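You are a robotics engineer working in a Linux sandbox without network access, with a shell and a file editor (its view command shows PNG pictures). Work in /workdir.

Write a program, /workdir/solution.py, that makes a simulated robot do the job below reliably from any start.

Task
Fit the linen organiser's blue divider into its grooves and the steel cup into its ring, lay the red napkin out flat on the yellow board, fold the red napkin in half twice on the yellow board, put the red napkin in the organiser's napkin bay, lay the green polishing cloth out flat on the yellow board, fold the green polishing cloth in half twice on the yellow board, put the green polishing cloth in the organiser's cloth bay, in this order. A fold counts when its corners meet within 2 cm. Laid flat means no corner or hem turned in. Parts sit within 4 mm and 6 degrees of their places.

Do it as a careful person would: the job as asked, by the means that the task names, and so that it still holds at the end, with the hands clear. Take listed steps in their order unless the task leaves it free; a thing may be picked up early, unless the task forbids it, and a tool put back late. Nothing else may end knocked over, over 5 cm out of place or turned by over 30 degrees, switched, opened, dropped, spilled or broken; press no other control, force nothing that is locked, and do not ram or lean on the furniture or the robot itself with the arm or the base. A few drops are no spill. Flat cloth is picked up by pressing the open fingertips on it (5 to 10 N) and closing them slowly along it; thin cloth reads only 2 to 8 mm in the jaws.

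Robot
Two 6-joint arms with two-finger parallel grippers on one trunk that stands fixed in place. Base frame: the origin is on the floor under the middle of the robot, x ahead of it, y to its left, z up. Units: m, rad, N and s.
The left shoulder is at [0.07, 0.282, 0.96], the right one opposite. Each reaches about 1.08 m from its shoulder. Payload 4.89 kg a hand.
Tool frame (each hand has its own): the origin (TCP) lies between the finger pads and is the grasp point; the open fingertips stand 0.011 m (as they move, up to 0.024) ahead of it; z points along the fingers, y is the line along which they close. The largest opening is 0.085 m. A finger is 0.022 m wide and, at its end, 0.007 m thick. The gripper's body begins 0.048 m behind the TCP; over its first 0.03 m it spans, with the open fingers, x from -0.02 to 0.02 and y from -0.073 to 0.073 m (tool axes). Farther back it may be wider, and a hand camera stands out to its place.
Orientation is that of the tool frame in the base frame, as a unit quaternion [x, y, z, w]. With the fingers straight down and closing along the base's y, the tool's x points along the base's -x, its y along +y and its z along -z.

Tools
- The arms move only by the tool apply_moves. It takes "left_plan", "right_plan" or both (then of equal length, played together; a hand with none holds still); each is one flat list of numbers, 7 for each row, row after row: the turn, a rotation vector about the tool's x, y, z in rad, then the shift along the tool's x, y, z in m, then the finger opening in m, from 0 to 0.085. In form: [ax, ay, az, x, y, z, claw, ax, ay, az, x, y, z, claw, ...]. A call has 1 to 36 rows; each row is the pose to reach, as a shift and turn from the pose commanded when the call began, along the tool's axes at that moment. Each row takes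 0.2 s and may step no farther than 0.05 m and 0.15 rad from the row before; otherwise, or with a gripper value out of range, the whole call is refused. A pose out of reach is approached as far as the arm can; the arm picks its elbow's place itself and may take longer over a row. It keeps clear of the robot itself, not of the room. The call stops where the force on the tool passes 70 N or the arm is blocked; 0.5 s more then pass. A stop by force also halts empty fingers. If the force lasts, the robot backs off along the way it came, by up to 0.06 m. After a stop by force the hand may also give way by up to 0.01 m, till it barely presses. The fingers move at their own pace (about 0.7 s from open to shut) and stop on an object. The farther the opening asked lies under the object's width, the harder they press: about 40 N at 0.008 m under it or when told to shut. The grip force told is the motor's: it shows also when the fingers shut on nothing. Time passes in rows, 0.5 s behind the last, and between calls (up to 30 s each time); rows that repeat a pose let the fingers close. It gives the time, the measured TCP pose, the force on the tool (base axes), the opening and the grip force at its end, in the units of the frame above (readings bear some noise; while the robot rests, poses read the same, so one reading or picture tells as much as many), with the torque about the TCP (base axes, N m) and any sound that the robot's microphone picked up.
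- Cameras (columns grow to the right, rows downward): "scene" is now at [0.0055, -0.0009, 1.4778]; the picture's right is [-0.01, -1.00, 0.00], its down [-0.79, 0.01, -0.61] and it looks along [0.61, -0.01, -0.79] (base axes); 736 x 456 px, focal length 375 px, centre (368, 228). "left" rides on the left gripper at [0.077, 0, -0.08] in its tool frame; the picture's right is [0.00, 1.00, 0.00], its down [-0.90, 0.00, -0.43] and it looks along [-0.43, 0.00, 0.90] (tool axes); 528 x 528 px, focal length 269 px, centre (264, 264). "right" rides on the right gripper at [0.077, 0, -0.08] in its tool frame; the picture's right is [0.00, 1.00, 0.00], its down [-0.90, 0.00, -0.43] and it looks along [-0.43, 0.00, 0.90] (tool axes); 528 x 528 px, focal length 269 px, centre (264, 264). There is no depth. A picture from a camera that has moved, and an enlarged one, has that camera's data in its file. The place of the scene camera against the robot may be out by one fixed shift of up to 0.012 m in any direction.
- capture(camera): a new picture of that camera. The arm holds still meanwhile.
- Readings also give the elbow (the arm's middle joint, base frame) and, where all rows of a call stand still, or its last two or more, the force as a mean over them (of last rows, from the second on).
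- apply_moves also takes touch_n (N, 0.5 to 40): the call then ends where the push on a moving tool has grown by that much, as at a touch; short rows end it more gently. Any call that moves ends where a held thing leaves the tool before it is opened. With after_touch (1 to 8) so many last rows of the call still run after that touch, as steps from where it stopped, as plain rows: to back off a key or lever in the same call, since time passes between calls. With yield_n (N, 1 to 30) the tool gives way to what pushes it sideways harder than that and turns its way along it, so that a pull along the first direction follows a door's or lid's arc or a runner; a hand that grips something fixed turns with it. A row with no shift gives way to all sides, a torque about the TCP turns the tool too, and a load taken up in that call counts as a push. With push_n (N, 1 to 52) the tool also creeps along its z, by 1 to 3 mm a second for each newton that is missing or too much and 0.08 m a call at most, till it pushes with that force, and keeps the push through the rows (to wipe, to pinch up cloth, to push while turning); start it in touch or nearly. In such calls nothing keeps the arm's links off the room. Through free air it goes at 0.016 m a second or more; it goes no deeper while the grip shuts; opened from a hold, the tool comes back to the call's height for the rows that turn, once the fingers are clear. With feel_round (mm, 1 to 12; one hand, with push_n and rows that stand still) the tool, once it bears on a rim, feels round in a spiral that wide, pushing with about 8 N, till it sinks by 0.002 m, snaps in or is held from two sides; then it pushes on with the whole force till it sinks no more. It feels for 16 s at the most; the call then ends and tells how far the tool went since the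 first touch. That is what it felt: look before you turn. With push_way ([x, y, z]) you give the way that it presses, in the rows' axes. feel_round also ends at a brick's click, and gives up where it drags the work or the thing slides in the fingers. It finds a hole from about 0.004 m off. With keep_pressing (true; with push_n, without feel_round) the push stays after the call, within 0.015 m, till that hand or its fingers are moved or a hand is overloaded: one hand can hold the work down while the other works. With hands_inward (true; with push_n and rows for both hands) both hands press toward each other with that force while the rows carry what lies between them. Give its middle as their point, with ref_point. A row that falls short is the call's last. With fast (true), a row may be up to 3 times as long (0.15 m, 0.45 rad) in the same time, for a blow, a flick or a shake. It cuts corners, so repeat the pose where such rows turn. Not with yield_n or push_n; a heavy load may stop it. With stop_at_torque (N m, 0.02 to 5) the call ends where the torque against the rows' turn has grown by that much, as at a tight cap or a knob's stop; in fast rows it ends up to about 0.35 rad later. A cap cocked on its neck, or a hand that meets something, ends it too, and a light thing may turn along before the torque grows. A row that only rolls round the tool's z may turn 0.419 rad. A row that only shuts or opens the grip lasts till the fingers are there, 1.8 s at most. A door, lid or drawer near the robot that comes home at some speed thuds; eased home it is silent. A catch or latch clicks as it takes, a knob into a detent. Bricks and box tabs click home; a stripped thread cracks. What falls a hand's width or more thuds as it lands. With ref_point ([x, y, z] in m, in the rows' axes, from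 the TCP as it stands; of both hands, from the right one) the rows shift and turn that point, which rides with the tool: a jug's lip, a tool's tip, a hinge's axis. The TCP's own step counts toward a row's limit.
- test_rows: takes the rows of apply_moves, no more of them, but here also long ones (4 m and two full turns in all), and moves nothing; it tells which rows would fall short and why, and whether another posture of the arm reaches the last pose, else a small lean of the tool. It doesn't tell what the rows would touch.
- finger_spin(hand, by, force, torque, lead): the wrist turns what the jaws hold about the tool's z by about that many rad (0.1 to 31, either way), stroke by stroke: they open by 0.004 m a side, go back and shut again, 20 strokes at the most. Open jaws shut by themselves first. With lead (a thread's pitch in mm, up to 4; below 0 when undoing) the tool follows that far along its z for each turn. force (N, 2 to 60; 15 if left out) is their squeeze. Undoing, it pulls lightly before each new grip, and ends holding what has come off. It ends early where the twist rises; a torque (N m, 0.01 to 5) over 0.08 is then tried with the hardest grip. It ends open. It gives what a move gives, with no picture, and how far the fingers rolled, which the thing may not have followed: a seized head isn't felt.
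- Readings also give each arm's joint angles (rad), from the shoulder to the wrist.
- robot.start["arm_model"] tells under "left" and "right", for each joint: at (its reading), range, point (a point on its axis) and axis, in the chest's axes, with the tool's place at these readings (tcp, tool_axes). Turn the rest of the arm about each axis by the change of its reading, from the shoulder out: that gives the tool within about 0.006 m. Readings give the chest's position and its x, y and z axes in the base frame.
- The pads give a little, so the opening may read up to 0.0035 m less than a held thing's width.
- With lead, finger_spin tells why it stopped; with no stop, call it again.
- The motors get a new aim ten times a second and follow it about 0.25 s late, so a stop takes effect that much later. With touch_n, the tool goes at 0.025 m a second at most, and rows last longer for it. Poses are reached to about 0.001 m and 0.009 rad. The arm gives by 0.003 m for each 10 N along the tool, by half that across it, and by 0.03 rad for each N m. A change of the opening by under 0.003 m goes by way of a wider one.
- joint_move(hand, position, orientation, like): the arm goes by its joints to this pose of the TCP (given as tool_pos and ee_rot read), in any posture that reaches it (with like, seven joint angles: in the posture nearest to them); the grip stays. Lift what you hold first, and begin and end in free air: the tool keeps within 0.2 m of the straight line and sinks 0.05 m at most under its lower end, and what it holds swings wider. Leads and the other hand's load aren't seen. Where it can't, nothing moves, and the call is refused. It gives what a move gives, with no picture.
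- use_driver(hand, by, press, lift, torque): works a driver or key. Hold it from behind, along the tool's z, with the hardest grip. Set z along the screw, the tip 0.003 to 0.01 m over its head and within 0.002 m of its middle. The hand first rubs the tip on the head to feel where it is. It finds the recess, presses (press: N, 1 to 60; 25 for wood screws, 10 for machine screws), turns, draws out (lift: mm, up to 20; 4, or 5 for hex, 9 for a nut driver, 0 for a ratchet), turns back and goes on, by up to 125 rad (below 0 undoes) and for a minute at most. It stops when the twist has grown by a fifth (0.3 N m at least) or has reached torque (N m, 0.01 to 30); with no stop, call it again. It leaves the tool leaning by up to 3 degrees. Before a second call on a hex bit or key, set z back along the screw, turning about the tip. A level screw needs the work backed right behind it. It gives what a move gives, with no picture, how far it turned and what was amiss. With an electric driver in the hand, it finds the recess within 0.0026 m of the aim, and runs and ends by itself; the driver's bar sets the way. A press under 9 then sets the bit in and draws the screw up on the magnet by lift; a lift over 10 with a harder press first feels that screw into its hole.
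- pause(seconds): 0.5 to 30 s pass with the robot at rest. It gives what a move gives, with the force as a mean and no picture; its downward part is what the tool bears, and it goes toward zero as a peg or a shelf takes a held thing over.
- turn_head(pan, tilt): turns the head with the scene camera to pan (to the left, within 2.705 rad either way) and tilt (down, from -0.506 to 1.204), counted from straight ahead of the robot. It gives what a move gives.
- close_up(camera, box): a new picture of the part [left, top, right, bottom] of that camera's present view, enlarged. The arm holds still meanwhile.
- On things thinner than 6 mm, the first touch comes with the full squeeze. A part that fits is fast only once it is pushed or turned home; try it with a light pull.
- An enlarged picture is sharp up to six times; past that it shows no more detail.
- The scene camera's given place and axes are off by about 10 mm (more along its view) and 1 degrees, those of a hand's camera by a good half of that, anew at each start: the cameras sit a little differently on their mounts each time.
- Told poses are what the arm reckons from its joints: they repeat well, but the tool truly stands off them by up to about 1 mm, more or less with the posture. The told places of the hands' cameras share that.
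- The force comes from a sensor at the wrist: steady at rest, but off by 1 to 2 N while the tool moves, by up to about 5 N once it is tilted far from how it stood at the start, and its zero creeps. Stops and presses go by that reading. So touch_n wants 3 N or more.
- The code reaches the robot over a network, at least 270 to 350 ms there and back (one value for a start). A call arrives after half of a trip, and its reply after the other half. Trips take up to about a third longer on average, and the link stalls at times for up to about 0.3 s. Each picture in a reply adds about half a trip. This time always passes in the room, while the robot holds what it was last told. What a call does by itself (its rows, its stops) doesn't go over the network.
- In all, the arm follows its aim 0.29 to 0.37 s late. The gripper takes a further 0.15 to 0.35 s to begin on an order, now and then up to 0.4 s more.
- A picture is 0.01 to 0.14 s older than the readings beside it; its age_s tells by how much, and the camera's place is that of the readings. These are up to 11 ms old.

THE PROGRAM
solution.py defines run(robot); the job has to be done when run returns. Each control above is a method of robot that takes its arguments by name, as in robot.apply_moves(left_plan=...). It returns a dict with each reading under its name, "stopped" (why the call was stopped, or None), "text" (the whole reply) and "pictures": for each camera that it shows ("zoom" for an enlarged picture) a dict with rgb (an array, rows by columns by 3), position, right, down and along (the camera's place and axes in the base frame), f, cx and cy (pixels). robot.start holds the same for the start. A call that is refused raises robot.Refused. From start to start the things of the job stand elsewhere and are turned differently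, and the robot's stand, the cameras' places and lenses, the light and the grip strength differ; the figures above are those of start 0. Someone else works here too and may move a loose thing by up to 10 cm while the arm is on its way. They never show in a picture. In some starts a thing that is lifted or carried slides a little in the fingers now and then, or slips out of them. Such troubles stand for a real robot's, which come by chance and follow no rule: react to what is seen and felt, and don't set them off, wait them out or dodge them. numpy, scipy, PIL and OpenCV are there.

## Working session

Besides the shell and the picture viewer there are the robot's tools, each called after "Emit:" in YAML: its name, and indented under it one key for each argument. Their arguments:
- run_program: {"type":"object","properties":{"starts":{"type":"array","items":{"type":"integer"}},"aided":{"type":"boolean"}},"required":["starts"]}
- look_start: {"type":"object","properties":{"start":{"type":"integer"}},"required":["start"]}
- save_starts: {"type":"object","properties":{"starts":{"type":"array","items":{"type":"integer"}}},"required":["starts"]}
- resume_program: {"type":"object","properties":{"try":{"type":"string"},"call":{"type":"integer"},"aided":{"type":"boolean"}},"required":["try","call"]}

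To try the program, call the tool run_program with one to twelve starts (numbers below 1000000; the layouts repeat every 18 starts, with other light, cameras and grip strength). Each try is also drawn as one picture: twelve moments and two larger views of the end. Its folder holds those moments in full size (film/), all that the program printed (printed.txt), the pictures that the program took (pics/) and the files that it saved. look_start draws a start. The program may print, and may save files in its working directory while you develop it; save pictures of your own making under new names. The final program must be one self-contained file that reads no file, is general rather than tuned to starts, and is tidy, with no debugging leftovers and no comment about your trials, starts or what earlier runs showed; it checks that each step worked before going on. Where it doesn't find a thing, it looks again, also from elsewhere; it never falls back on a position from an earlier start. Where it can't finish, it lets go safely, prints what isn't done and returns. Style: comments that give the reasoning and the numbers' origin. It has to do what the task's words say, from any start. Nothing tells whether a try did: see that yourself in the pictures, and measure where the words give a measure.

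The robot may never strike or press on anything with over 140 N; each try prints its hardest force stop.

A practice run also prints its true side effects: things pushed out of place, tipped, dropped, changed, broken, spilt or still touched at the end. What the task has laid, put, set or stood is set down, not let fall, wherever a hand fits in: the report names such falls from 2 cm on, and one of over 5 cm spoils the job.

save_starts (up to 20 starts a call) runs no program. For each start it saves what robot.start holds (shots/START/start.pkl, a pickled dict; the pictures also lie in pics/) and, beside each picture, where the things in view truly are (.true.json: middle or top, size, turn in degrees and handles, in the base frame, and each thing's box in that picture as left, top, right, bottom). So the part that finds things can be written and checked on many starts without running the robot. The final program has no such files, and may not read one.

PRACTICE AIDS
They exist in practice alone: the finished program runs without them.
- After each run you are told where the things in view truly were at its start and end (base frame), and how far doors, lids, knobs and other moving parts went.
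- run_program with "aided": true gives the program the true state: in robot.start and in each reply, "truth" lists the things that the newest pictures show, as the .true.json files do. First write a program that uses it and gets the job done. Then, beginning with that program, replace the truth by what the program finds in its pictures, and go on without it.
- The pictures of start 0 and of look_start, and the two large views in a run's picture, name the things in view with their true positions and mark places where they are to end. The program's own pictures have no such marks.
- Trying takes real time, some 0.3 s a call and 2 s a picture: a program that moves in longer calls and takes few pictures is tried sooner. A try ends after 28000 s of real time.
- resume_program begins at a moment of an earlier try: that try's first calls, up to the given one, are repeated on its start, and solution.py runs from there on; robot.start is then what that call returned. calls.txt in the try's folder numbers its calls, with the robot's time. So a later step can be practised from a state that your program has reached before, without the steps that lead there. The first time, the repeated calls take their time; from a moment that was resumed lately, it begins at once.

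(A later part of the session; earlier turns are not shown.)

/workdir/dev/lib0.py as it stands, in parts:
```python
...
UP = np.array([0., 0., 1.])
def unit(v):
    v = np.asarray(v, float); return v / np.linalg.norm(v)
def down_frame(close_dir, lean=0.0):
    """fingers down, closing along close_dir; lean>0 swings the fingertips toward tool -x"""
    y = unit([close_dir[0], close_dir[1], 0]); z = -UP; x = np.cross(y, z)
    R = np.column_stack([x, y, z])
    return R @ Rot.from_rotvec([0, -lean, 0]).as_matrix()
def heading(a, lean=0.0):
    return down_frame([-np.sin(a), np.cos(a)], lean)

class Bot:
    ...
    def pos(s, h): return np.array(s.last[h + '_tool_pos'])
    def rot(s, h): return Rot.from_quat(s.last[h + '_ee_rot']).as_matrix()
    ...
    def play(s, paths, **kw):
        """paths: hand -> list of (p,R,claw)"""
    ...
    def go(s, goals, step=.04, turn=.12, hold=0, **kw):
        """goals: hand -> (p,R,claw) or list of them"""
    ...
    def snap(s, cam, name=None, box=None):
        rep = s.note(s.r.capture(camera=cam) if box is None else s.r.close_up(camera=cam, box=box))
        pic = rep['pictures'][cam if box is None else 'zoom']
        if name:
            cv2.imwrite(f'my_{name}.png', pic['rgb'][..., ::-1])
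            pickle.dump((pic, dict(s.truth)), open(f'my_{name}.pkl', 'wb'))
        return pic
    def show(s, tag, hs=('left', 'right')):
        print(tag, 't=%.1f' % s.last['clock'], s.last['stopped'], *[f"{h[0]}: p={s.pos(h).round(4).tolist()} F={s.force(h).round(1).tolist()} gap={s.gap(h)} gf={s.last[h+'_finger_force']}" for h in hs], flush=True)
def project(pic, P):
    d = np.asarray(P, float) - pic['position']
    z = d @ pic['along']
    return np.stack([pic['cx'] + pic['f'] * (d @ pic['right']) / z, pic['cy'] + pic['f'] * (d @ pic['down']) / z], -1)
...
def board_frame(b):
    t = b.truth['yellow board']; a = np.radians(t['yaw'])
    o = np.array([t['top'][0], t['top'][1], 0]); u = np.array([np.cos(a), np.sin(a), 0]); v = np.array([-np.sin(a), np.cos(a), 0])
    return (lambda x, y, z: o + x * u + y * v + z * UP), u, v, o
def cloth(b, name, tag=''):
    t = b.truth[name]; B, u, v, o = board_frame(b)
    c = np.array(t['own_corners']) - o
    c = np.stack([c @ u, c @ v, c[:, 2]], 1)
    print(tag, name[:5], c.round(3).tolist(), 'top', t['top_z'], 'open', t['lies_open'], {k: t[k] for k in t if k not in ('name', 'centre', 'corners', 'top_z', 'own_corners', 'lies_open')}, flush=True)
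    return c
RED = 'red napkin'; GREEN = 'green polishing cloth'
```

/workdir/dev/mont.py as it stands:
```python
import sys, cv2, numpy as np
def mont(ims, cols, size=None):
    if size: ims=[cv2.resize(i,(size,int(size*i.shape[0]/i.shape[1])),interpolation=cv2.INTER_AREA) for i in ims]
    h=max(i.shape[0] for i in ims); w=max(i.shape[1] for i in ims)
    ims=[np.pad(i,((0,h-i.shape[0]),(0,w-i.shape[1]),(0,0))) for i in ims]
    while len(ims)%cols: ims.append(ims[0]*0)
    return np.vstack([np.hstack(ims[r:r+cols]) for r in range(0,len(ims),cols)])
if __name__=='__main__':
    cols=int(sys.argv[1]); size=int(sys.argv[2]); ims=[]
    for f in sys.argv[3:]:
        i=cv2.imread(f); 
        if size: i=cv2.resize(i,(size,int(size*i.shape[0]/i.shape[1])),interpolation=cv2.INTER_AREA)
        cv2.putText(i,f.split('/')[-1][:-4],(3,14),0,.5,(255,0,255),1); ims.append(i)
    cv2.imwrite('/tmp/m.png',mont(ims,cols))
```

View /tmp/m.png

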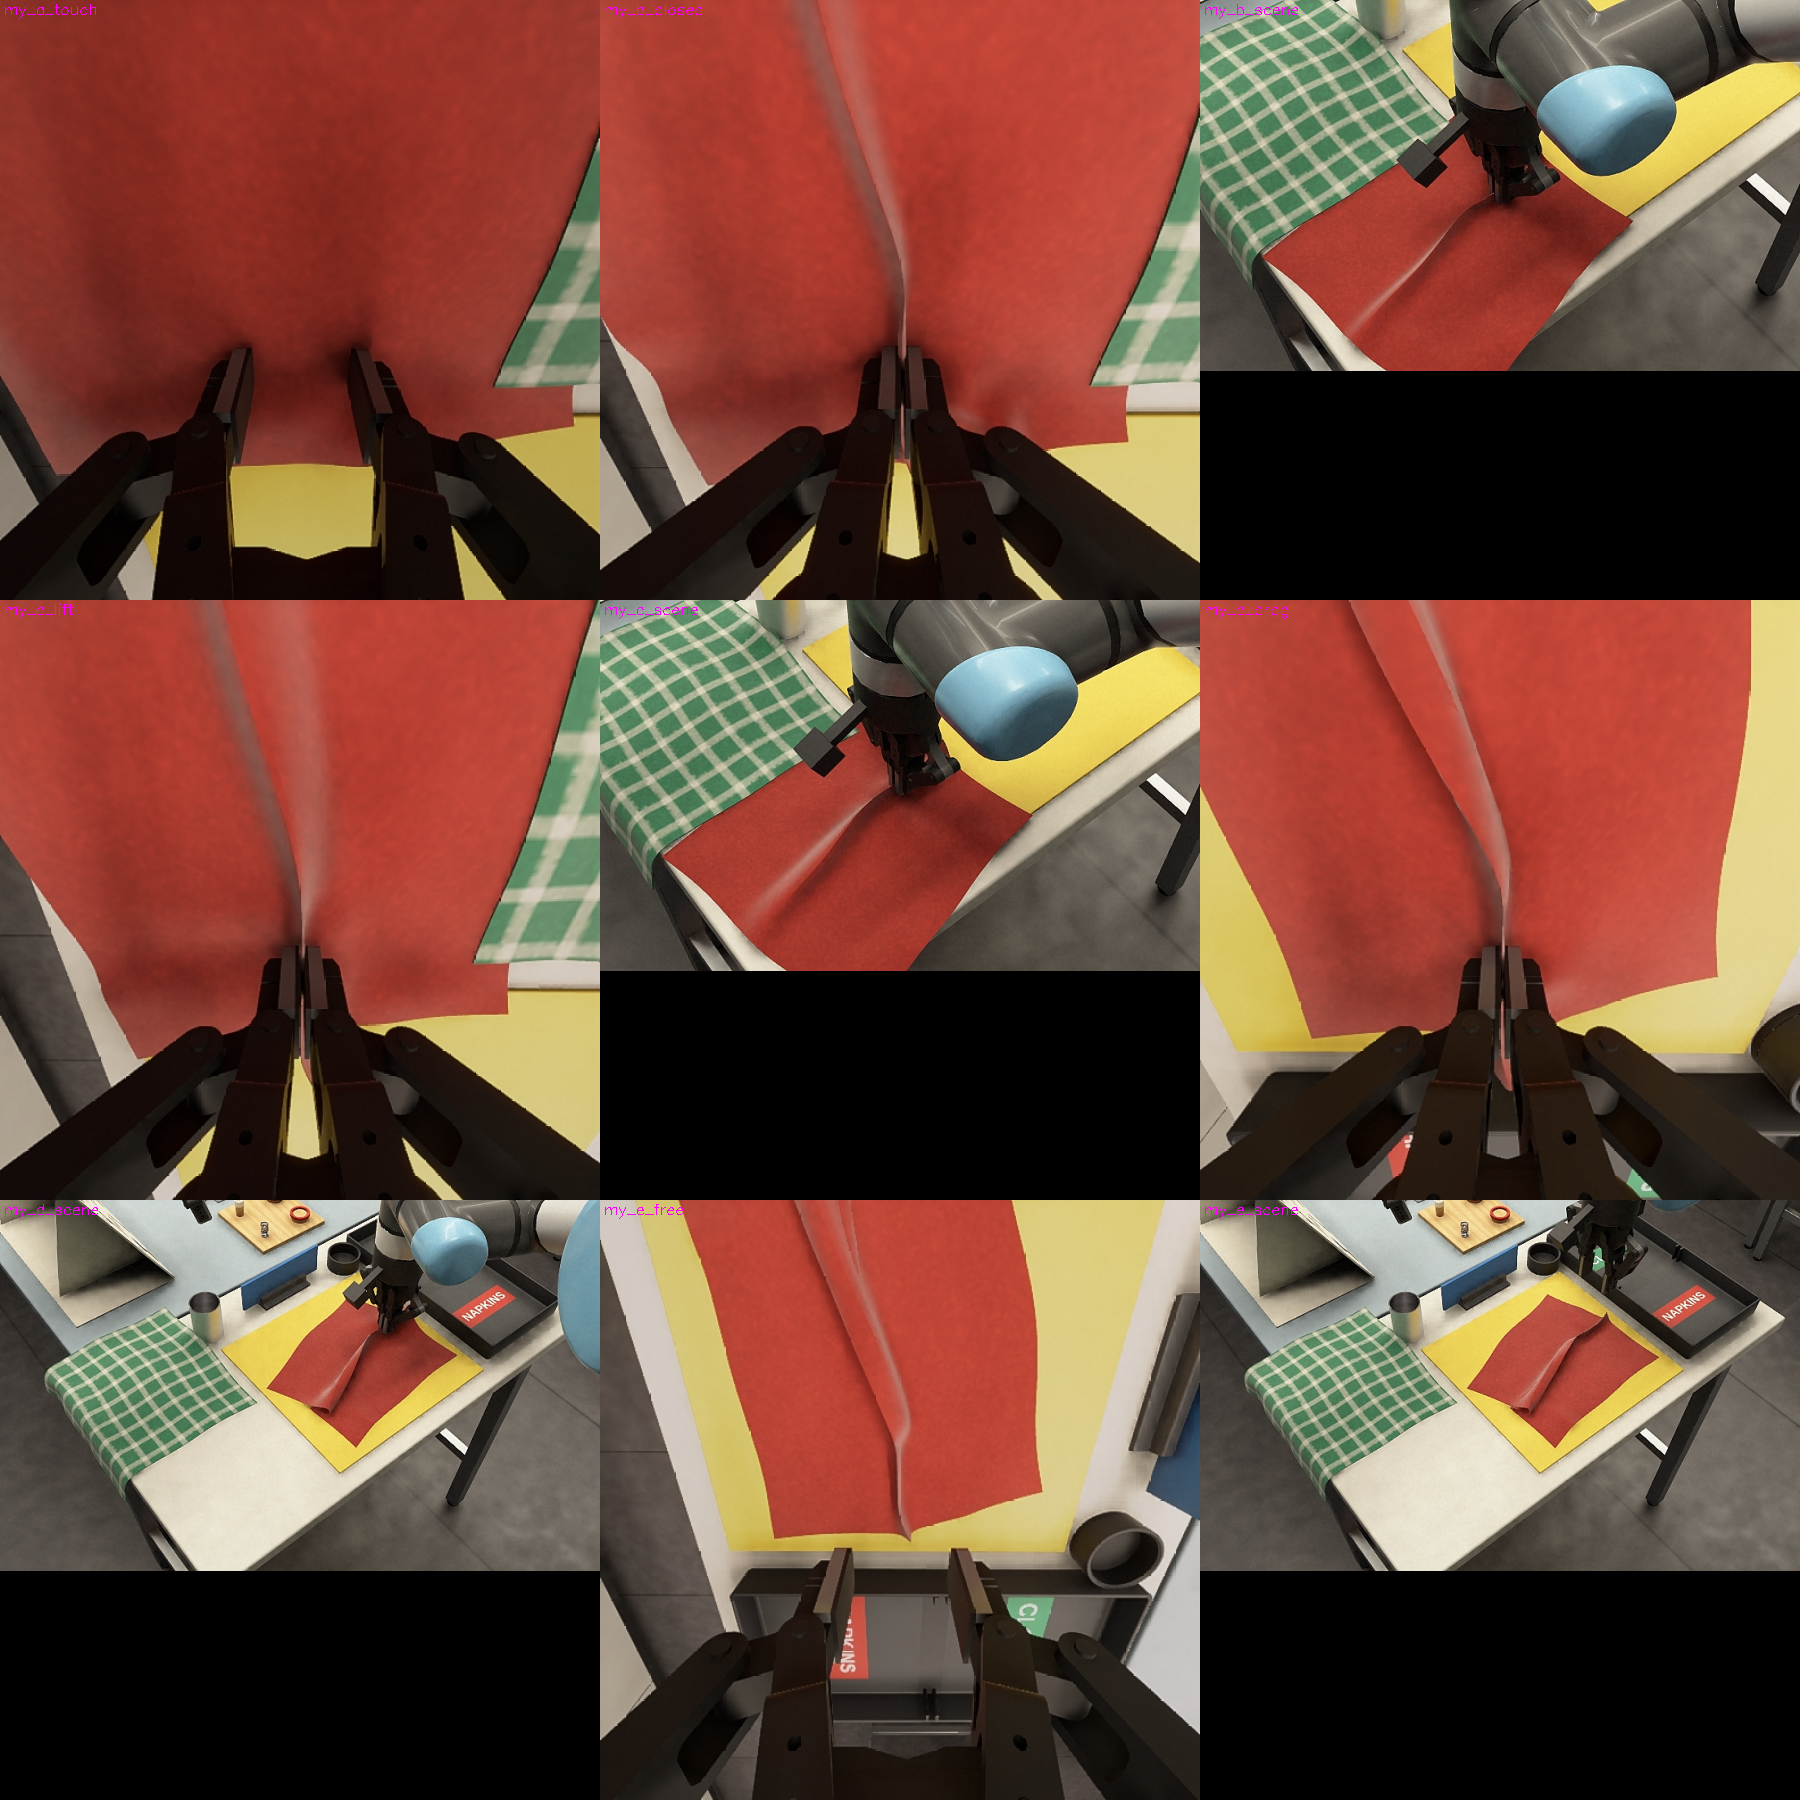

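```bash
cd /workdir/dev && cat >> lib0.py <<'EOF'
import os
def variant():
    import re
    return int(re.search(r'start(\d+)', os.getcwd()).group(1)) // 18
def scene_zoom(b, name, P, half=100):
    pic = b.r.start['pictures']['scene'] if 'scene' in b.r.start.get('pictures', {}) else b.snap('scene')
    c = project(pic, P); h, w = pic['rgb'].shape[:2]
    hy = int(half * h / w)
    x = int(np.clip(c[0], half, w - half)); y = int(np.clip(c[1], hy, h - hy))
    return b.snap('scene', name, [x - half, y - hy, x + half, y + hy])
def tip(g):
    return np.interp(g, [0, .02, .04, .06, .085], [.024, .0237, .0222, .0185, .011])
def pinch(b, spots, zs, g=.03, N=7, rows=8):
    b.go({h: (np.array([P[0], P[1], zs + tip(g) + .03]), R, g) for h, (P, R) in spots.items()})
    b.go({h: (np.array([P[0], P[1], zs + tip(g) + .003]), R, g) for h, (P, R) in spots.items()}, step=.015)
    b.play({h: [(b.pos(h), R, c) for c in [g] * 4 + list(np.linspace(g, 0, rows + 1)[1:]) + [0] * 3] for h, (P, R) in spots.items()}, push_n=N)
    b.show('pinched', list(spots))
def unpinch(b, hs, zs, g=.04, N=5, rows=8):
    b.go({h: (np.array([*b.pos(h)[:2], zs + .024 + .003]), None, 0) for h in hs}, step=.01)
    b.play({h: [(b.pos(h), b.rot(h), c) for c in [0] * 4 + list(np.linspace(0, g, rows + 1)[1:]) + [g] * 2] for h in hs}, push_n=N)
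    b.show('unpinched', hs)
EOF
cat > e3.py <<'EOF'
def run(robot):
    b = Bot(robot); V = variant()
    B, u, v, o = board_frame(b)
    t0 = time.time()
    c = cloth(b, RED); cloth(b, GREEN)
    def edge(vv): return np.interp(vv, [c[1][1], c[2][1]], [c[1][0], c[2][0]])
    e = unit((c[2] - c[1]) * [1, 1, 0]); ang = np.arctan2(-e[0], e[1])
    Rv = down_frame(v); Ru = down_frame(-u)
    mid = c.mean(0)
    ZT = .741; ZB = .745
    if V in (0, 1):
        vs = {'right': -.16, 'left': c[2][1] - .05}
    else: vs = {'right': (c[2][1] + c[1][1]) / 2 - .01}
    Rs = Rv if V == 0 else Ru
    back = .172 if V == 0 else .18
    uv = {h: np.array([min(edge(x) - (.015 if V == 0 else .025), -back), x]) for h, x in vs.items()}
    if 'left' not in vs: b.go({'left': (B(-0.2, 0.3, 1.0), heading(-1.0, .3), .085)})
    pinch(b, {h: (B(*uv[h], 0), Rs) for h in vs}, ZT)
    scene_zoom(b, 'a_pinch', B(-.2, -.03, .75)); b.snap('right', 'a_r'); cloth(b, RED)
    b.go({h: (b.pos(h) + UP * .015, None, 0) for h in vs}, step=.01)
    centre = c[2][:2] + np.array([-.125, -.125]) @ np.array([[np.cos(ang), np.sin(ang)], [-np.sin(ang), np.cos(ang)]])
    Q = np.array([[np.cos(ang), np.sin(ang)], [-np.sin(ang), np.cos(ang)]])
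    goal = {h: Q @ (uv[h] - centre) for h in vs}
    Rg = Rot.from_rotvec([0, 0, -ang]).as_matrix() @ Rs
    b.go({h: (B(*goal[h], ZB + .024 + .008), Rg, 0) for h in vs}, step=.02)
    b.show('dragged')
    scene_zoom(b, 'b_drag', B(-.05, 0, .75)); b.snap('right', 'b_r'); cloth(b, RED)
    unpinch(b, list(vs), ZB)
    cloth(b, RED)
    b.go({h: (b.pos(h) + UP * .15, None, None) for h in vs})
    scene_zoom(b, 'c_free', B(-.05, 0, .75)); b.snap('right', 'c_r'); cloth(b, RED); cloth(b, GREEN)
    print('real', time.time() - t0)
EOF
cat > last.sh <<'EOF'
#!/bin/bash
# usage: last.sh N cols size glob
cd /workdir; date
fs=""
for d in $(ls -d runs/* | tail -$1); do echo == $d; cat $d/printed.txt | cut -c1-260; fs="$fs $(ls $d/${4:-my_*}.png)"; done
python3 dev/mont.py $2 $3 $fs
EOF
chmod +x last.sh; cat lib0.py e3.py > ../solution.py
```

```text
(no output)
```

Emit:
run_program:
  starts: [13,31,49]
  aided: true

```text
start 13: the program ran to its end; ended at 26 s after 14 calls; force stops 0; side effects: none; picture: runs/004_start13/film.png
truly, at the start (base frame, m): divider middle [0.826, 0.169, 0.773], turned -39.0 degrees; straw cup middle [0.732, 0.253, 0.775], turned 137.0 degrees; red napkin middle [0.433, 0.167, 0.739], its own corners [[0.251, 0.179, 0.734], [0.425, 0.002, 0.71], [0.605, 0.154, 0.746], [0.443, 0.341, 0.738]], 100% lying open; yellow board top [0.686, 0.025, 0.744], turned -45.0 degrees; organiser's napkin bay top [0.834, -0.194, 0.745], turned -45.0 degrees; green polishing cloth middle [0.593, 0.34, 0.739], its own corners [[0.408, 0.34, 0.721], [0.581, 0.156, 0.742], [0.774, 0.335, 0.741], [0.595, 0.504, 0.705]], 100% lying open; organiser's cloth bay top [0.957, -0.071, 0.745], turned -45.0 degrees; measure leaflet middle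 [0.92, 0.565, 0.873], turned 45.0 degrees; divider rest middle [0.826, 0.169, 0.75], turned -39.0 degrees; linen organiser middle [0.875, -0.111, 0.757], turned -45.0 degrees; valve spring middle [0.969, 0.205, 0.763], turned 135.0 degrees; plunger middle [1.025, 0.262, 0.777], turned 135.0 degrees
truly, at the end (base frame, m): divider middle [0.826, 0.169, 0.773], turned -39.0 degrees; straw cup middle [0.732, 0.253, 0.775], turned 137.0 degrees; red napkin middle [0.688, 0.006, 0.745], its own corners [[0.507, -0.005, 0.745], [0.679, -0.153, 0.745], [0.855, 0.006, 0.746], [0.68, 0.179, 0.745]], 99% lying open; yellow board top [0.686, 0.025, 0.744], turned -45.0 degrees; organiser's napkin bay top [0.834, -0.194, 0.745], turned -45.0 degrees; green polishing cloth middle [0.594, 0.34, 0.739], its own corners [[0.413, 0.334, 0.711], [0.582, 0.156, 0.741], [0.774, 0.335, 0.741], [0.595, 0.505, 0.706]], 100% lying open; organiser's cloth bay top [0.957, -0.071, 0.745], turned -45.0 degrees; linen organiser middle [0.875, -0.111, 0.757], turned -45.0 degrees; divider rest middle [0.826, 0.169, 0.75], turned -39.0 degrees; valve spring middle [0.969, 0.205, 0.763], turned 135.0 degrees; chamber seal middle [1.029, 0.145, 0.761], turned 135.0 degrees; drying board middle [1.029, 0.202, 0.756], turned 45.0 degrees; plunger middle [1.025, 0.262, 0.777], turned 135.0 degrees; chamber seal middle [1.085, 0.202, 0.761], turned 135.0 degrees
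 red n [[-0.416, -0.199, 0.734], [-0.168, -0.201, 0.71], [-0.148, 0.034, 0.746], [-0.395, 0.052, 0.738]] top 0.746 open 1.0 {}
 green [[-0.419, 0.026, 0.721], [-0.167, 0.018, 0.742], [-0.157, 0.281, 0.741], [-0.403, 0.274, 0.705]] top 0.744 open 1.0 {}
pinched t=9.1 None r: p=[0.4489, 0.0421, 0.7656] F=[8.4, 7.4, 7.7] gap=0.0076 gf=21.2 l: p=[0.5502, 0.1324, 0.7654] F=[-10.0, -9.1, 6.0] gap=0.002 gf=22.0
 red n [[-0.407, -0.201, 0.731], [-0.187, -0.202, 0.753], [-0.147, 0.007, 0.747], [-0.388, 0.05, 0.74]] top 0.755 open 0.95 {}
dragged t=16.1 None l: p=[0.8092, -0.0015, 0.7782] F=[-19.6, -20.0, -0.2] gap=0.0028 gf=22.2 r: p=[0.7148, -0.1012, 0.7768] F=[18.8, 19.9, -0.5] gap=0.0025 gf=21.9
 red n [[-0.101, -0.149, 0.745], [0.098, -0.113, 0.745], [0.129, 0.098, 0.748], [-0.115, 0.103, 0.745]] top 0.767 open 0.92 {}
unpinched t=22.3 None r: p=[0.7091, -0.1084, 0.7678] F=[-0.7, 0.0, 5.4] gap=0.04 gf=0.4 l: p=[0.8186, 0.0079, 0.7677] F=[-0.3, 0.7, 5.4] gap=0.0409 gf=0.8
 red n [[-0.104, -0.148, 0.745], [0.122, -0.12, 0.745], [0.134, 0.097, 0.746], [-0.112, 0.105, 0.745]] top 0.759 open 0.95 {}
 red n [[-0.105, -0.148, 0.745], [0.121, -0.131, 0.745], [0.133, 0.106, 0.746], [-0.113, 0.105, 0.745]] top 0.759 open 0.99 {}
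 green [[-0.412, 0.025, 0.711], [-0.166, 0.019, 0.741], [-0.157, 0.281, 0.741], [-0.404, 0.275, 0.706]] top 0.744 open 1.0 {}
real 59.4247043132782

start 31: the program ran to its end; ended at 46 s after 14 calls; force stops 0; side effects: none; picture: runs/004_start31/film.png
truly, at the start (base frame, m): divider middle [0.826, 0.169, 0.773], turned -39.0 degrees; straw cup middle [0.732, 0.253, 0.775], turned 137.0 degrees; red napkin middle [0.433, 0.167, 0.739], its own corners [[0.251, 0.179, 0.734], [0.425, 0.002, 0.71], [0.605, 0.154, 0.746], [0.443, 0.341, 0.738]], 100% lying open; yellow board top [0.686, 0.025, 0.744], turned -45.0 degrees; organiser's napkin bay top [0.834, -0.194, 0.745], turned -45.0 degrees; green polishing cloth middle [0.593, 0.34, 0.739], its own corners [[0.408, 0.34, 0.721], [0.581, 0.156, 0.742], [0.774, 0.335, 0.741], [0.595, 0.504, 0.705]], 100% lying open; organiser's cloth bay top [0.957, -0.071, 0.745], turned -45.0 degrees; measure leaflet middle [0.92, 0.565, 0.873], turned 45.0 degrees
truly, at the end (base frame, m): divider middle [0.826, 0.169, 0.773], turned -39.0 degrees; straw cup middle [0.732, 0.253, 0.775], turned 137.0 degrees; red napkin middle [0.7, 0.032, 0.746], its own corners [[0.522, 0.045, 0.745], [0.639, -0.058, 0.745], [0.865, 0.013, 0.756], [0.706, 0.194, 0.745]], 87% lying open; yellow board top [0.686, 0.025, 0.744], turned -45.0 degrees; organiser's napkin bay top [0.834, -0.194, 0.745], turned -45.0 degrees; green polishing cloth middle [0.594, 0.34, 0.739], its own corners [[0.414, 0.334, 0.712], [0.582, 0.157, 0.741], [0.774, 0.335, 0.741], [0.595, 0.505, 0.706]], 100% lying open; organiser's cloth bay top [0.957, -0.071, 0.745], turned -45.0 degrees; linen organiser middle [0.875,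 -0.111, 0.757], turned -45.0 degrees; divider rest middle [0.826, 0.169, 0.75], turned -39.0 degrees; valve spring middle [0.969, 0.205, 0.763], turned 135.0 degrees; chamber seal middle [1.029, 0.145, 0.761], turned 135.0 degrees; drying board middle [1.029, 0.202, 0.756], turned 45.0 degrees; plunger middle [1.025, 0.262, 0.777], turned 135.0 degrees; chamber seal middle [1.085, 0.202, 0.761], turned 135.0 degrees
 red n [[-0.416, -0.199, 0.734], [-0.168, -0.201, 0.71], [-0.148, 0.034, 0.746], [-0.395, 0.052, 0.738]] top 0.746 open 1.0 {}
 green [[-0.419, 0.026, 0.721], [-0.167, 0.018, 0.742], [-0.157, 0.281, 0.741], [-0.403, 0.274, 0.705]] top 0.744 open 1.0 {}
pinched t=23.6 None r: p=[0.4379, 0.0458, 0.7654] F=[-10.2, -7.0, 5.7] gap=0.0 gf=0.1 l: p=[0.5501, 0.1417, 0.7653] F=[9.4, 6.9, 4.6] gap=0.0017 gf=27.4
 red n [[-0.404, -0.199, 0.728], [-0.168, -0.199, 0.715], [-0.162, 0.018, 0.765], [-0.386, 0.047, 0.74]] top 0.765 open 0.91 {}
dragged t=30.3 None l: p=[0.8077, 0.0071, 0.7779] F=[4.5, 1.2, -0.7] gap=0.0017 gf=27.3 r: p=[0.7051, -0.098, 0.7756] F=[-4.1, -2.0, 0.8] gap=0.0 gf=0.0
 red n [[-0.146, -0.105, 0.745], [0.013, -0.1, 0.745], [0.112, 0.107, 0.773], [-0.112, 0.132, 0.745]] top 0.773 open 0.85 {}
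unpinched t=43.1 None r: p=[0.7058, -0.0987, 0.7666] F=[-4.7, -4.0, 4.3] gap=0.0395 gf=0.5 l: p=[0.8082, 0.0076, 0.7676] F=[2.7, 3.8, 4.3] gap=0.0403 gf=0.3
 red n [[-0.13, -0.102, 0.745], [0.025, -0.091, 0.745], [0.134, 0.117, 0.756], [-0.105, 0.134, 0.745]] top 0.76 open 0.87 {}
 red n [[-0.13, -0.102, 0.745], [0.025, -0.092, 0.745], [0.135, 0.118, 0.756], [-0.105, 0.134, 0.745]] top 0.759 open 0.87 {}
 green [[-0.411, 0.026, 0.712], [-0.167, 0.02, 0.741], [-0.157, 0.281, 0.741], [-0.404, 0.275, 0.706]] top 0.744 open 1.0 {}
real 100.78209471702576

start 49: the program ran to its end; ended at 29 s after 15 calls; force stops 0; side effects: none; picture: runs/004_start49/film.png
truly, at the start (base frame, m): divider middle [0.826, 0.169, 0.773], turned -39.0 degrees; straw cup middle [0.732, 0.253, 0.775], turned 137.0 degrees; red napkin middle [0.433, 0.167, 0.739], its own corners [[0.251, 0.179, 0.734], [0.425, 0.002, 0.71], [0.605, 0.154, 0.746], [0.443, 0.341, 0.738]], 100% lying open; yellow board top [0.686, 0.025, 0.744], turned -45.0 degrees; organiser's napkin bay top [0.834, -0.194, 0.745], turned -45.0 degrees; green polishing cloth middle [0.593, 0.34, 0.739], its own corners [[0.408, 0.34, 0.721], [0.581, 0.156, 0.742], [0.774, 0.335, 0.741], [0.595, 0.504, 0.705]], 100% lying open; organiser's cloth bay top [0.957, -0.071, 0.745], turned -45.0 degrees; divider rest middle [0.826, 0.169, 0.75], turned -39.0 degrees; linen organiser middle [0.875, -0.111, 0.757], turned -45.0 degrees; measure leaflet middle [0.92, 0.565, 0.873], turned 45.0 degrees; valve spring middle [0.969, 0.205, 0.763], turned 135.0 degrees
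truly, at the end (base frame, m): divider middle [0.826, 0.169, 0.773], turned -39.0 degrees; straw cup middle [0.732, 0.253, 0.775], turned 137.0 degrees; red napkin middle [0.677, 0.013, 0.747], its own corners [[0.508, -0.034, 0.744], [0.675, -0.095, 0.745], [0.837, 0.024, 0.745], [0.64, 0.176, 0.745]], 87% lying open; yellow board top [0.686, 0.025, 0.744], turned -45.0 degrees; organiser's napkin bay top [0.834, -0.194, 0.745], turned -45.0 degrees; green polishing cloth middle [0.594, 0.34, 0.739], its own corners [[0.414, 0.333, 0.711], [0.581, 0.156, 0.741], [0.774, 0.335, 0.741], [0.595, 0.505, 0.706]], 100% lying open; organiser's cloth bay top [0.957, -0.071, 0.745], turned -45.0 degrees; linen organiser middle [0.875, -0.111, 0.757], turned -45.0 degrees; divider rest middle [0.826, 0.169, 0.75], turned -39.0 degrees; measure leaflet middle [0.92, 0.565, 0.873], turned 45.0 degrees; valve spring middle [0.969, 0.205, 0.763], turned 135.0 degrees; plunger middle [1.025, 0.262, 0.777], turned 135.0 degrees; chamber seal middle [1.029, 0.145, 0.761], turned 135.0 degrees; drying board middle [1.029, 0.202, 0.756], turned 45.0 degrees; chamber seal middle [1.085, 0.202, 0.761], turned 135.0 degrees
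 red n [[-0.416, -0.199, 0.734], [-0.168, -0.201, 0.71], [-0.148, 0.034, 0.746], [-0.395, 0.052, 0.738]] top 0.746 open 1.0 {}
 green [[-0.419, 0.026, 0.721], [-0.167, 0.018, 0.742], [-0.157, 0.281, 0.741], [-0.403, 0.274, 0.705]] top 0.744 open 1.0 {}
pinched t=12.7 None r: p=[0.4906, 0.0899, 0.765] F=[2.0, -1.3, 6.0] gap=0.0016 gf=22.6
 red n [[-0.398, -0.2, 0.729], [-0.149, -0.176, 0.741], [-0.136, 0.009, 0.756], [-0.379, 0.047, 0.741]] top 0.764 open 0.9 {}
dragged t=18.9 None l: p=[0.7567, 0.3783, 0.9998] F=[-0.4, 1.0, 0.5] gap=0.0853 gf=0.1 r: p=[0.7541, -0.0491, 0.7782] F=[0.7, 0.5, -0.2] gap=0.0016 gf=23.4
 red n [[-0.088, -0.157, 0.745], [0.063, -0.094, 0.745], [0.112, 0.107, 0.746], [-0.13, 0.048, 0.745]] top 0.77 open 0.81 {}
unpinched t=26.2 None r: p=[0.7543, -0.0487, 0.7677] F=[0.4, -0.6, 5.8] gap=0.0403 gf=0.7
 red n [[-0.085, -0.168, 0.744], [0.078, -0.092, 0.745], [0.108, 0.104, 0.746], [-0.139, 0.074, 0.745]] top 0.771 open 0.86 {}
 red n [[-0.084, -0.168, 0.744], [0.077, -0.093, 0.745], [0.107, 0.106, 0.745], [-0.139, 0.074, 0.745]] top 0.775 open 0.87 {}
 green [[-0.41, 0.025, 0.711], [-0.167, 0.018, 0.741], [-0.157, 0.281, 0.741], [-0.404, 0.275, 0.706]] top 0.744 open 1.0 {}
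real 60.489441871643066
```

```bash
/workdir/dev/last.sh 3 6 330 > /tmp/o.txt; head -1 /tmp/o.txt; cat /tmp/o.txt
```

```text
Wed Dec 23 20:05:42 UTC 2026
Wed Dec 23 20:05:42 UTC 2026
== runs/004_start13
 red n [[-0.416, -0.199, 0.734], [-0.168, -0.201, 0.71], [-0.148, 0.034, 0.746], [-0.395, 0.052, 0.738]] top 0.746 open 1.0 {}
 green [[-0.419, 0.026, 0.721], [-0.167, 0.018, 0.742], [-0.157, 0.281, 0.741], [-0.403, 0.274, 0.705]] top 0.744 open 1.0 {}
pinched t=9.1 None r: p=[0.4489, 0.0421, 0.7656] F=[8.4, 7.4, 7.7] gap=0.0076 gf=21.2 l: p=[0.5502, 0.1324, 0.7654] F=[-10.0, -9.1, 6.0] gap=0.002 gf=22.0
 red n [[-0.407, -0.201, 0.731], [-0.187, -0.202, 0.753], [-0.147, 0.007, 0.747], [-0.388, 0.05, 0.74]] top 0.755 open 0.95 {}
dragged t=16.1 None l: p=[0.8092, -0.0015, 0.7782] F=[-19.6, -20.0, -0.2] gap=0.0028 gf=22.2 r: p=[0.7148, -0.1012, 0.7768] F=[18.8, 19.9, -0.5] gap=0.0025 gf=21.9
 red n [[-0.101, -0.149, 0.745], [0.098, -0.113, 0.745], [0.129, 0.098, 0.748], [-0.115, 0.103, 0.745]] top 0.767 open 0.92 {}
unpinched t=22.3 None r: p=[0.7091, -0.1084, 0.7678] F=[-0.7, 0.0, 5.4] gap=0.04 gf=0.4 l: p=[0.8186, 0.0079, 0.7677] F=[-0.3, 0.7, 5.4] gap=0.0409 gf=0.8
 red n [[-0.104, -0.148, 0.745], [0.122, -0.12, 0.745], [0.134, 0.097, 0.746], [-0.112, 0.105, 0.745]] top 0.759 open 0.95 {}
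 red n [[-0.105, -0.148, 0.745], [0.121, -0.131, 0.745], [0.133, 0.106, 0.746], [-0.113, 0.105, 0.745]] top 0.759 open 0.99 {}
 green [[-0.412, 0.025, 0.711], [-0.166, 0.019, 0.741], [-0.157, 0.281, 0.741], [-0.404, 0.275, 0.706]] top 0.744 open 1.0 {}
real 59.4247043132782
== runs/004_start31
 red n [[-0.416, -0.199, 0.734], [-0.168, -0.201, 0.71], [-0.148, 0.034, 0.746], [-0.395, 0.052, 0.738]] top 0.746 open 1.0 {}
 green [[-0.419, 0.026, 0.721], [-0.167, 0.018, 0.742], [-0.157, 0.281, 0.741], [-0.403, 0.274, 0.705]] top 0.744 open 1.0 {}
pinched t=23.6 None r: p=[0.4379, 0.0458, 0.7654] F=[-10.2, -7.0, 5.7] gap=0.0 gf=0.1 l: p=[0.5501, 0.1417, 0.7653] F=[9.4, 6.9, 4.6] gap=0.0017 gf=27.4
 red n [[-0.404, -0.199, 0.728], [-0.168, -0.199, 0.715], [-0.162, 0.018, 0.765], [-0.386, 0.047, 0.74]] top 0.765 open 0.91 {}
dragged t=30.3 None l: p=[0.8077, 0.0071, 0.7779] F=[4.5, 1.2, -0.7] gap=0.0017 gf=27.3 r: p=[0.7051, -0.098, 0.7756] F=[-4.1, -2.0, 0.8] gap=0.0 gf=0.0
 red n [[-0.146, -0.105, 0.745], [0.013, -0.1, 0.745], [0.112, 0.107, 0.773], [-0.112, 0.132, 0.745]] top 0.773 open 0.85 {}
unpinched t=43.1 None r: p=[0.7058, -0.0987, 0.7666] F=[-4.7, -4.0, 4.3] gap=0.0395 gf=0.5 l: p=[0.8082, 0.0076, 0.7676] F=[2.7, 3.8, 4.3] gap=0.0403 gf=0.3
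 red n [[-0.13, -0.102, 0.745], [0.025, -0.091, 0.745], [0.134, 0.117, 0.756], [-0.105, 0.134, 0.745]] top 0.76 open 0.87 {}
 red n [[-0.13, -0.102, 0.745], [0.025, -0.092, 0.745], [0.135, 0.118, 0.756], [-0.105, 0.134, 0.745]] top 0.759 open 0.87 {}
 green [[-0.411, 0.026, 0.712], [-0.167, 0.02, 0.741], [-0.157, 0.281, 0.741], [-0.404, 0.275, 0.706]] top 0.744 open 1.0 {}
real 100.78209471702576
== runs/004_start49
 red n [[-0.416, -0.199, 0.734], [-0.168, -0.201, 0.71], [-0.148, 0.034, 0.746], [-0.395, 0.052, 0.738]] top 0.746 open 1.0 {}
 green [[-0.419, 0.026, 0.721], [-0.167, 0.018, 0.742], [-0.157, 0.281, 0.741], [-0.403, 0.274, 0.705]] top 0.744 open 1.0 {}
pinched t=12.7 None r: p=[0.4906, 0.0899, 0.765] F=[2.0, -1.3, 6.0] gap=0.0016 gf=22.6
 red n [[-0.398, -0.2, 0.729], [-0.149, -0.176, 0.741], [-0.136, 0.009, 0.756], [-0.379, 0.047, 0.741]] top 0.764 open 0.9 {}
dragged t=18.9 None l: p=[0.7567, 0.3783, 0.9998] F=[-0.4, 1.0, 0.5] gap=0.0853 gf=0.1 r: p=[0.7541, -0.0491, 0.7782] F=[0.7, 0.5, -0.2] gap=0.0016 gf=23.4
 red n [[-0.088, -0.157, 0.745], [0.063, -0.094, 0.745], [0.112, 0.107, 0.746], [-0.13, 0.048, 0.745]] top 0.77 open 0.81 {}
unpinched t=26.2 None r: p=[0.7543, -0.0487, 0.7677] F=[0.4, -0.6, 5.8] gap=0.0403 gf=0.7
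 red n [[-0.085, -0.168, 0.744], [0.078, -0.092, 0.745], [0.108, 0.104, 0.746], [-0.139, 0.074, 0.745]] top 0.771 open 0.86 {}
 red n [[-0.084, -0.168, 0.744], [0.077, -0.093, 0.745], [0.107, 0.106, 0.745], [-0.139, 0.074, 0.745]] top 0.775 open 0.87 {}
 green [[-0.41, 0.025, 0.711], [-0.167, 0.018, 0.741], [-0.157, 0.281, 0.741], [-0.404, 0.275, 0.706]] top 0.744 open 1.0 {}
real 60.489441871643066
```

View /tmp/m.png

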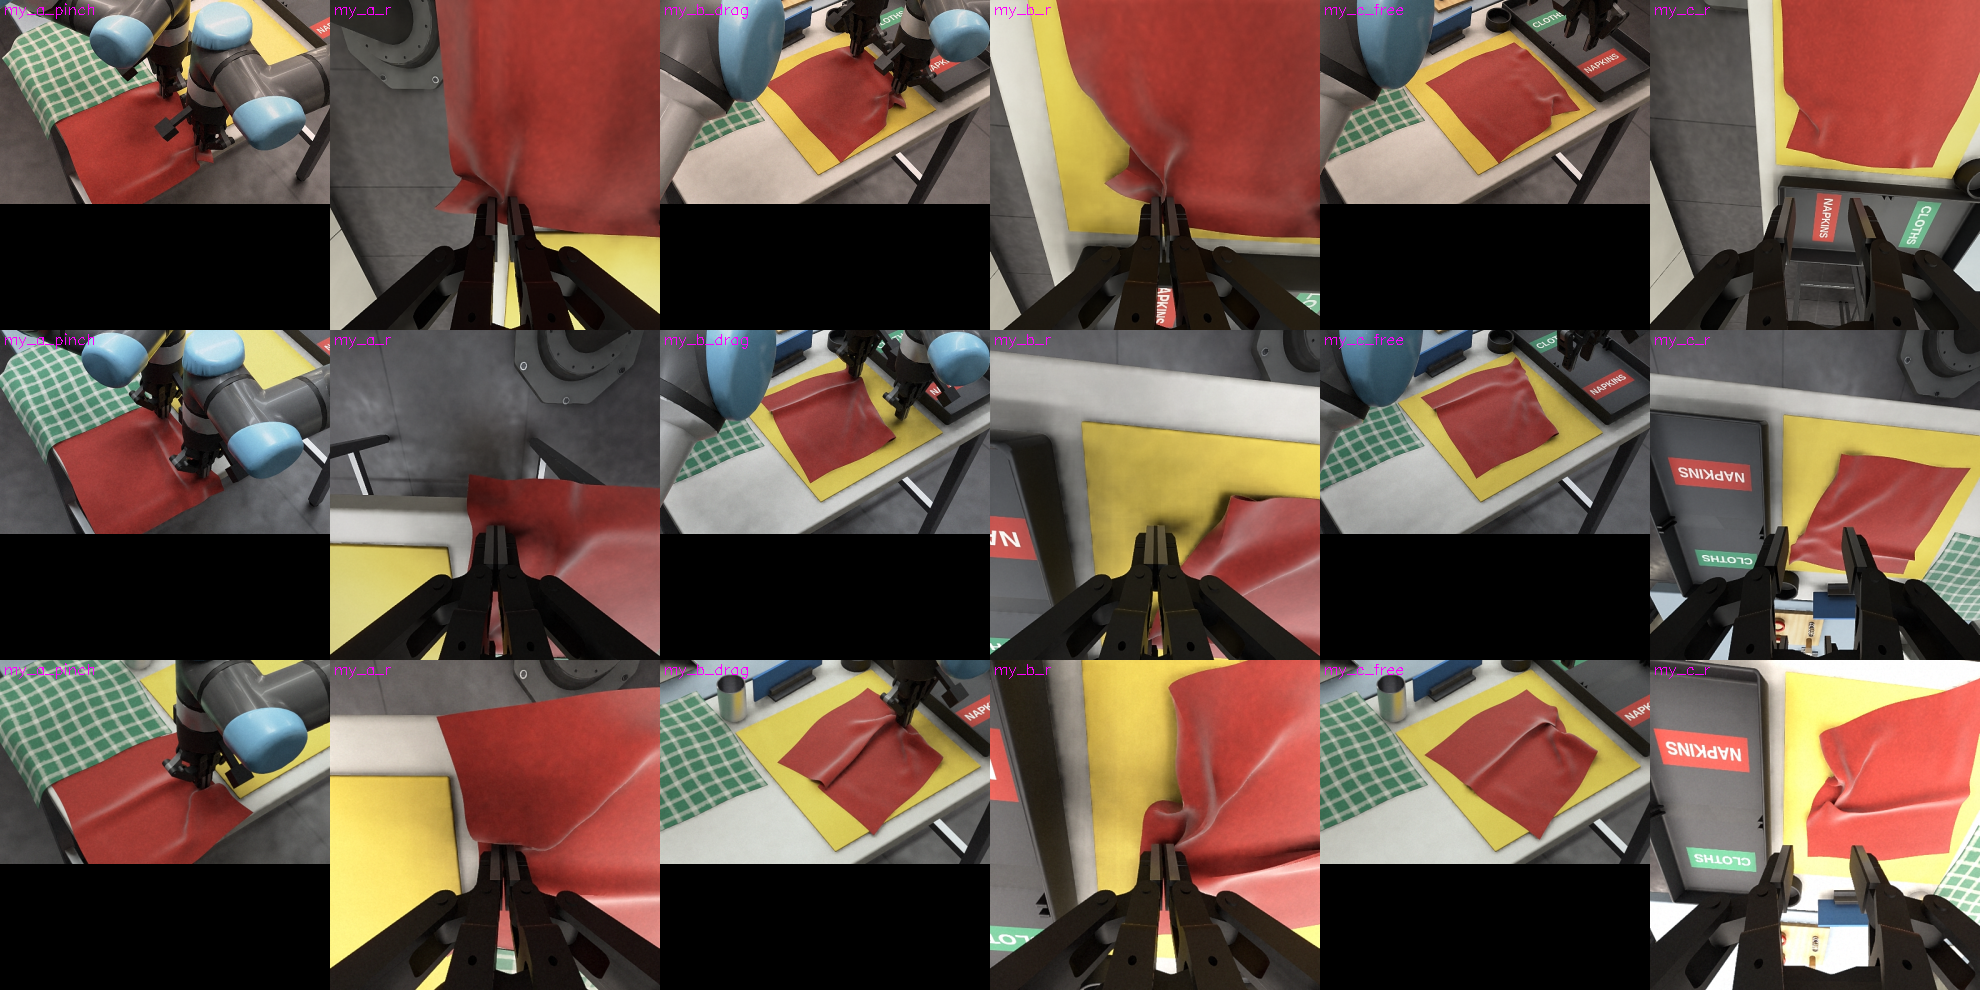

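```bash
cd /workdir/dev && python3 - <<'EOF'
s=open('lib0.py').read()
i=s.index('def pinch(b')
s=s[:i]+'''_log = None
def print(*a, **k):
    global _log
    if _log is None: _log = open('log.txt', 'a')
    _log.write(' '.join(str(x) for x in a) + '\\n'); _log.flush()
def zc(zs, g, R):
    """TCP height at which the fingertips touch zs"""
    return zs + tip(g) * abs(R[2, 2]) + .009 * abs(R[2, 0])
def at(P, zs, g, R, up=0):
    """TCP such that the lowest fingertip edge is over P"""
    p = np.array([P[0], P[1], 0]) - R[:, 2] * tip(g) * [1, 1, 0]
    p[2] = zc(zs, g, R) + up
    return p
def pinch(b, spots, zs, g=.03, N=7, rows=8, shift=None):
    shift = shift or {}
    b.go({h: (at(P, zs, g, R, .04), R, g) for h, (P, R) in spots.items()})
    b.go({h: (at(P, zs, g, R, .003), R, g) for h, (P, R) in spots.items()}, step=.015)
    b.play({h: [(b.pos(h) + shift.get(h, np.zeros(3)) * (1 - c / g), R, c) for c in [g] * 4 + list(np.linspace(g, 0, rows + 1)[1:]) + [0] * 3] for h, (P, R) in spots.items()}, push_n=N, **pushway(b, spots))
    b.show('pinched', list(spots))
def pushway(b, hs):
    h = list(hs)[0]; R = b.rot(h)
    return {'push_way': [float(x) for x in R.T @ -UP]} if abs(R[2, 2]) < .995 and len(hs) == 1 else {}
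def unpinch(b, hs, zs, g=.04, N=5, rows=8, shift=None):
    shift = shift or {}
    b.go({h: (np.array([*b.pos(h)[:2], zc(zs, 0, b.rot(h)) + .003]), None, 0) for h in hs}, step=.01)
    b.play({h: [(b.pos(h) + shift.get(h, np.zeros(3)) * c / g, b.rot(h), c) for c in [0] * 4 + list(np.linspace(0, g, rows + 1)[1:]) + [g] * 2] for h in hs}, push_n=N, **pushway(b, hs))
    b.show('unpinched', hs)
ZT = .741; ZB = .745
def turn(R, axis, a): return Rot.from_rotvec(np.array(axis) * a).as_matrix() @ R
def layout(b, name, g=.03):
    B, u, v, o = board_frame(b)
    c = cloth(b, name); L = .25 if name == RED else .26
    def edge(vv): return np.interp(vv, [c[1][1], c[2][1]], [c[1][0], c[2][0]])
    e = unit((c[2] - c[3]) * [1, 1, 0]); ang = np.arctan2(e[1], e[0])
    Rv = down_frame(v)
    vs = {'right': -.155, 'left': c[2][1] - .05} if name == RED else {'right': c[1][1] + .03, 'left': c[2][1] - .03}
    uv = {h: np.array([min(edge(x) - .015, -.172), x]) for h, x in vs.items()}
    sh = {'right': v * g / 2, 'left': -v * g / 2}
    pinch(b, {h: (B(*uv[h], 0), Rv) for h in vs}, ZT, g, shift=sh)
    b.go({h: (b.pos(h) + UP * .015, None, 0) for h in vs}, step=.01)
    Q = np.array([[np.cos(ang), np.sin(ang)], [-np.sin(ang), np.cos(ang)]])
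    centre = c[2][:2] + np.array([-L / 2, -L / 2]) @ Q
    goal = {h: Q @ (uv[h] + [0, sh[h] @ v] - centre) for h in vs}
    Rg = turn(Rv, UP, -ang)
    b.go({h: (B(*goal[h], ZB + .024 + .008), Rg, 0) for h in vs}, step=.02)
    b.show('dragged')
    unpinch(b, list(vs), ZB, g + .01, shift={h: -sh[h] * (g + .01) / g for h in sh})
    b.go({h: (b.pos(h) + UP * .1, None, None) for h in vs})
    look(b, 'a_laid', name)
def look(b, tag, name, cam=None):
    B, u, v, o = board_frame(b)
    scene_zoom(b, tag, B(0.03, 0, .75), 90)
    if cam: b.snap(cam, tag + '_h')
    return cloth(b, name, tag)
'''
open('lib0.py','w').write(s)
EOF
cat > e4.py <<'EOF'
def run(robot):
    b = Bot(robot); V = variant()
    B, u, v, o = board_frame(b)
    layout(b, RED)
    c = cloth(b, RED)
    # fold 1: midline along v
    g = [.03, .05, .04][V % 3]
    mR = (c[0] + c[1]) / 2; mL = (c[2] + c[3]) / 2; d = unit((mL - mR) * [1, 1, 0])
    PR = B(*(mR + d * .015)[:2], 0); PL = B(*(mL - d * .015)[:2], 0); w = unit(PL - PR); n = np.cross(w, UP)
    R = down_frame(-n)
    pinch(b, {'right': (PR, R), 'left': (PL, R)}, ZB, g)
    look(b, 'b_pinch', RED)
    p0 = {h: b.pos(h) for h in ('right', 'left')}
    H = .125 - g / 2
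    b.go({h: (p0[h] + UP * (H + .015) + n * .05, None, 0) for h in p0}, step=.015, hold=3)
    b.show('up'); look(b, 'c_up', RED)
    path = [(.035, H - .005), (0, H * .6), (-.03, H * .3), (-.055, .005)]
    b.go({h: [(p0[h] + n * x + UP * z, None, 0) for x, z in path] for h in p0}, step=.012)
    b.show('down'); look(b, 'd_down', RED)
    b.go({h: [(None, None, .03), (None, None, .03), (None, None, .03), (b.pos(h) + UP * .03 - n * .02, None, .03), (b.pos(h) + UP * .12 - n * .02, None, .03)] for h in p0}, step=.015)
    c = look(b, 'e_fold1', RED, 'right')
    b.go({'left': (B(-0.2, 0.3, 1.0), heading(-.3, .0), .085)})
    # fold 2: one hand, closing along v
    g = [.05, .07, .085][V % 3]
    m = c.mean(0); P = B(m[0], m[1], 0) - n * .0625
    R = down_frame(w)
    pinch(b, {'right': (P, R)}, ZB + .001, g, rows=14)
    look(b, 'f_pinch', RED)
    p = b.pos('right'); H = .125 - g / 2
    b.go({'right': (p + UP * (H + .015) + w * .05, None, 0)}, step=.015, hold=3)
    b.show('up'); look(b, 'g_up', RED)
    path = [(.035, H - .005), (0.005, H * .6), (-.02, H * .3), (-.04, .005)]
    b.go({'right': [(p + w * x + UP * z, None, 0) for x, z in path]}, step=.012)
    look(b, 'h_down', RED)
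    b.go({h: [(None, None, .03), (None, None, .03), (None, None, .03), (b.pos(h) + UP * .04 - w * .04, None, .03), (b.pos(h) + UP * .12 - w * .04, None, .03)] for h in ['right']}, step=.015)
    c = look(b, 'i_fold2', RED, 'right')
EOF
cat lib0.py e4.py > ../solution.py; sed -i 's/cat $d\/printed.txt/cat $d\/log.txt/' last.sh
```

```text
(no output)
```

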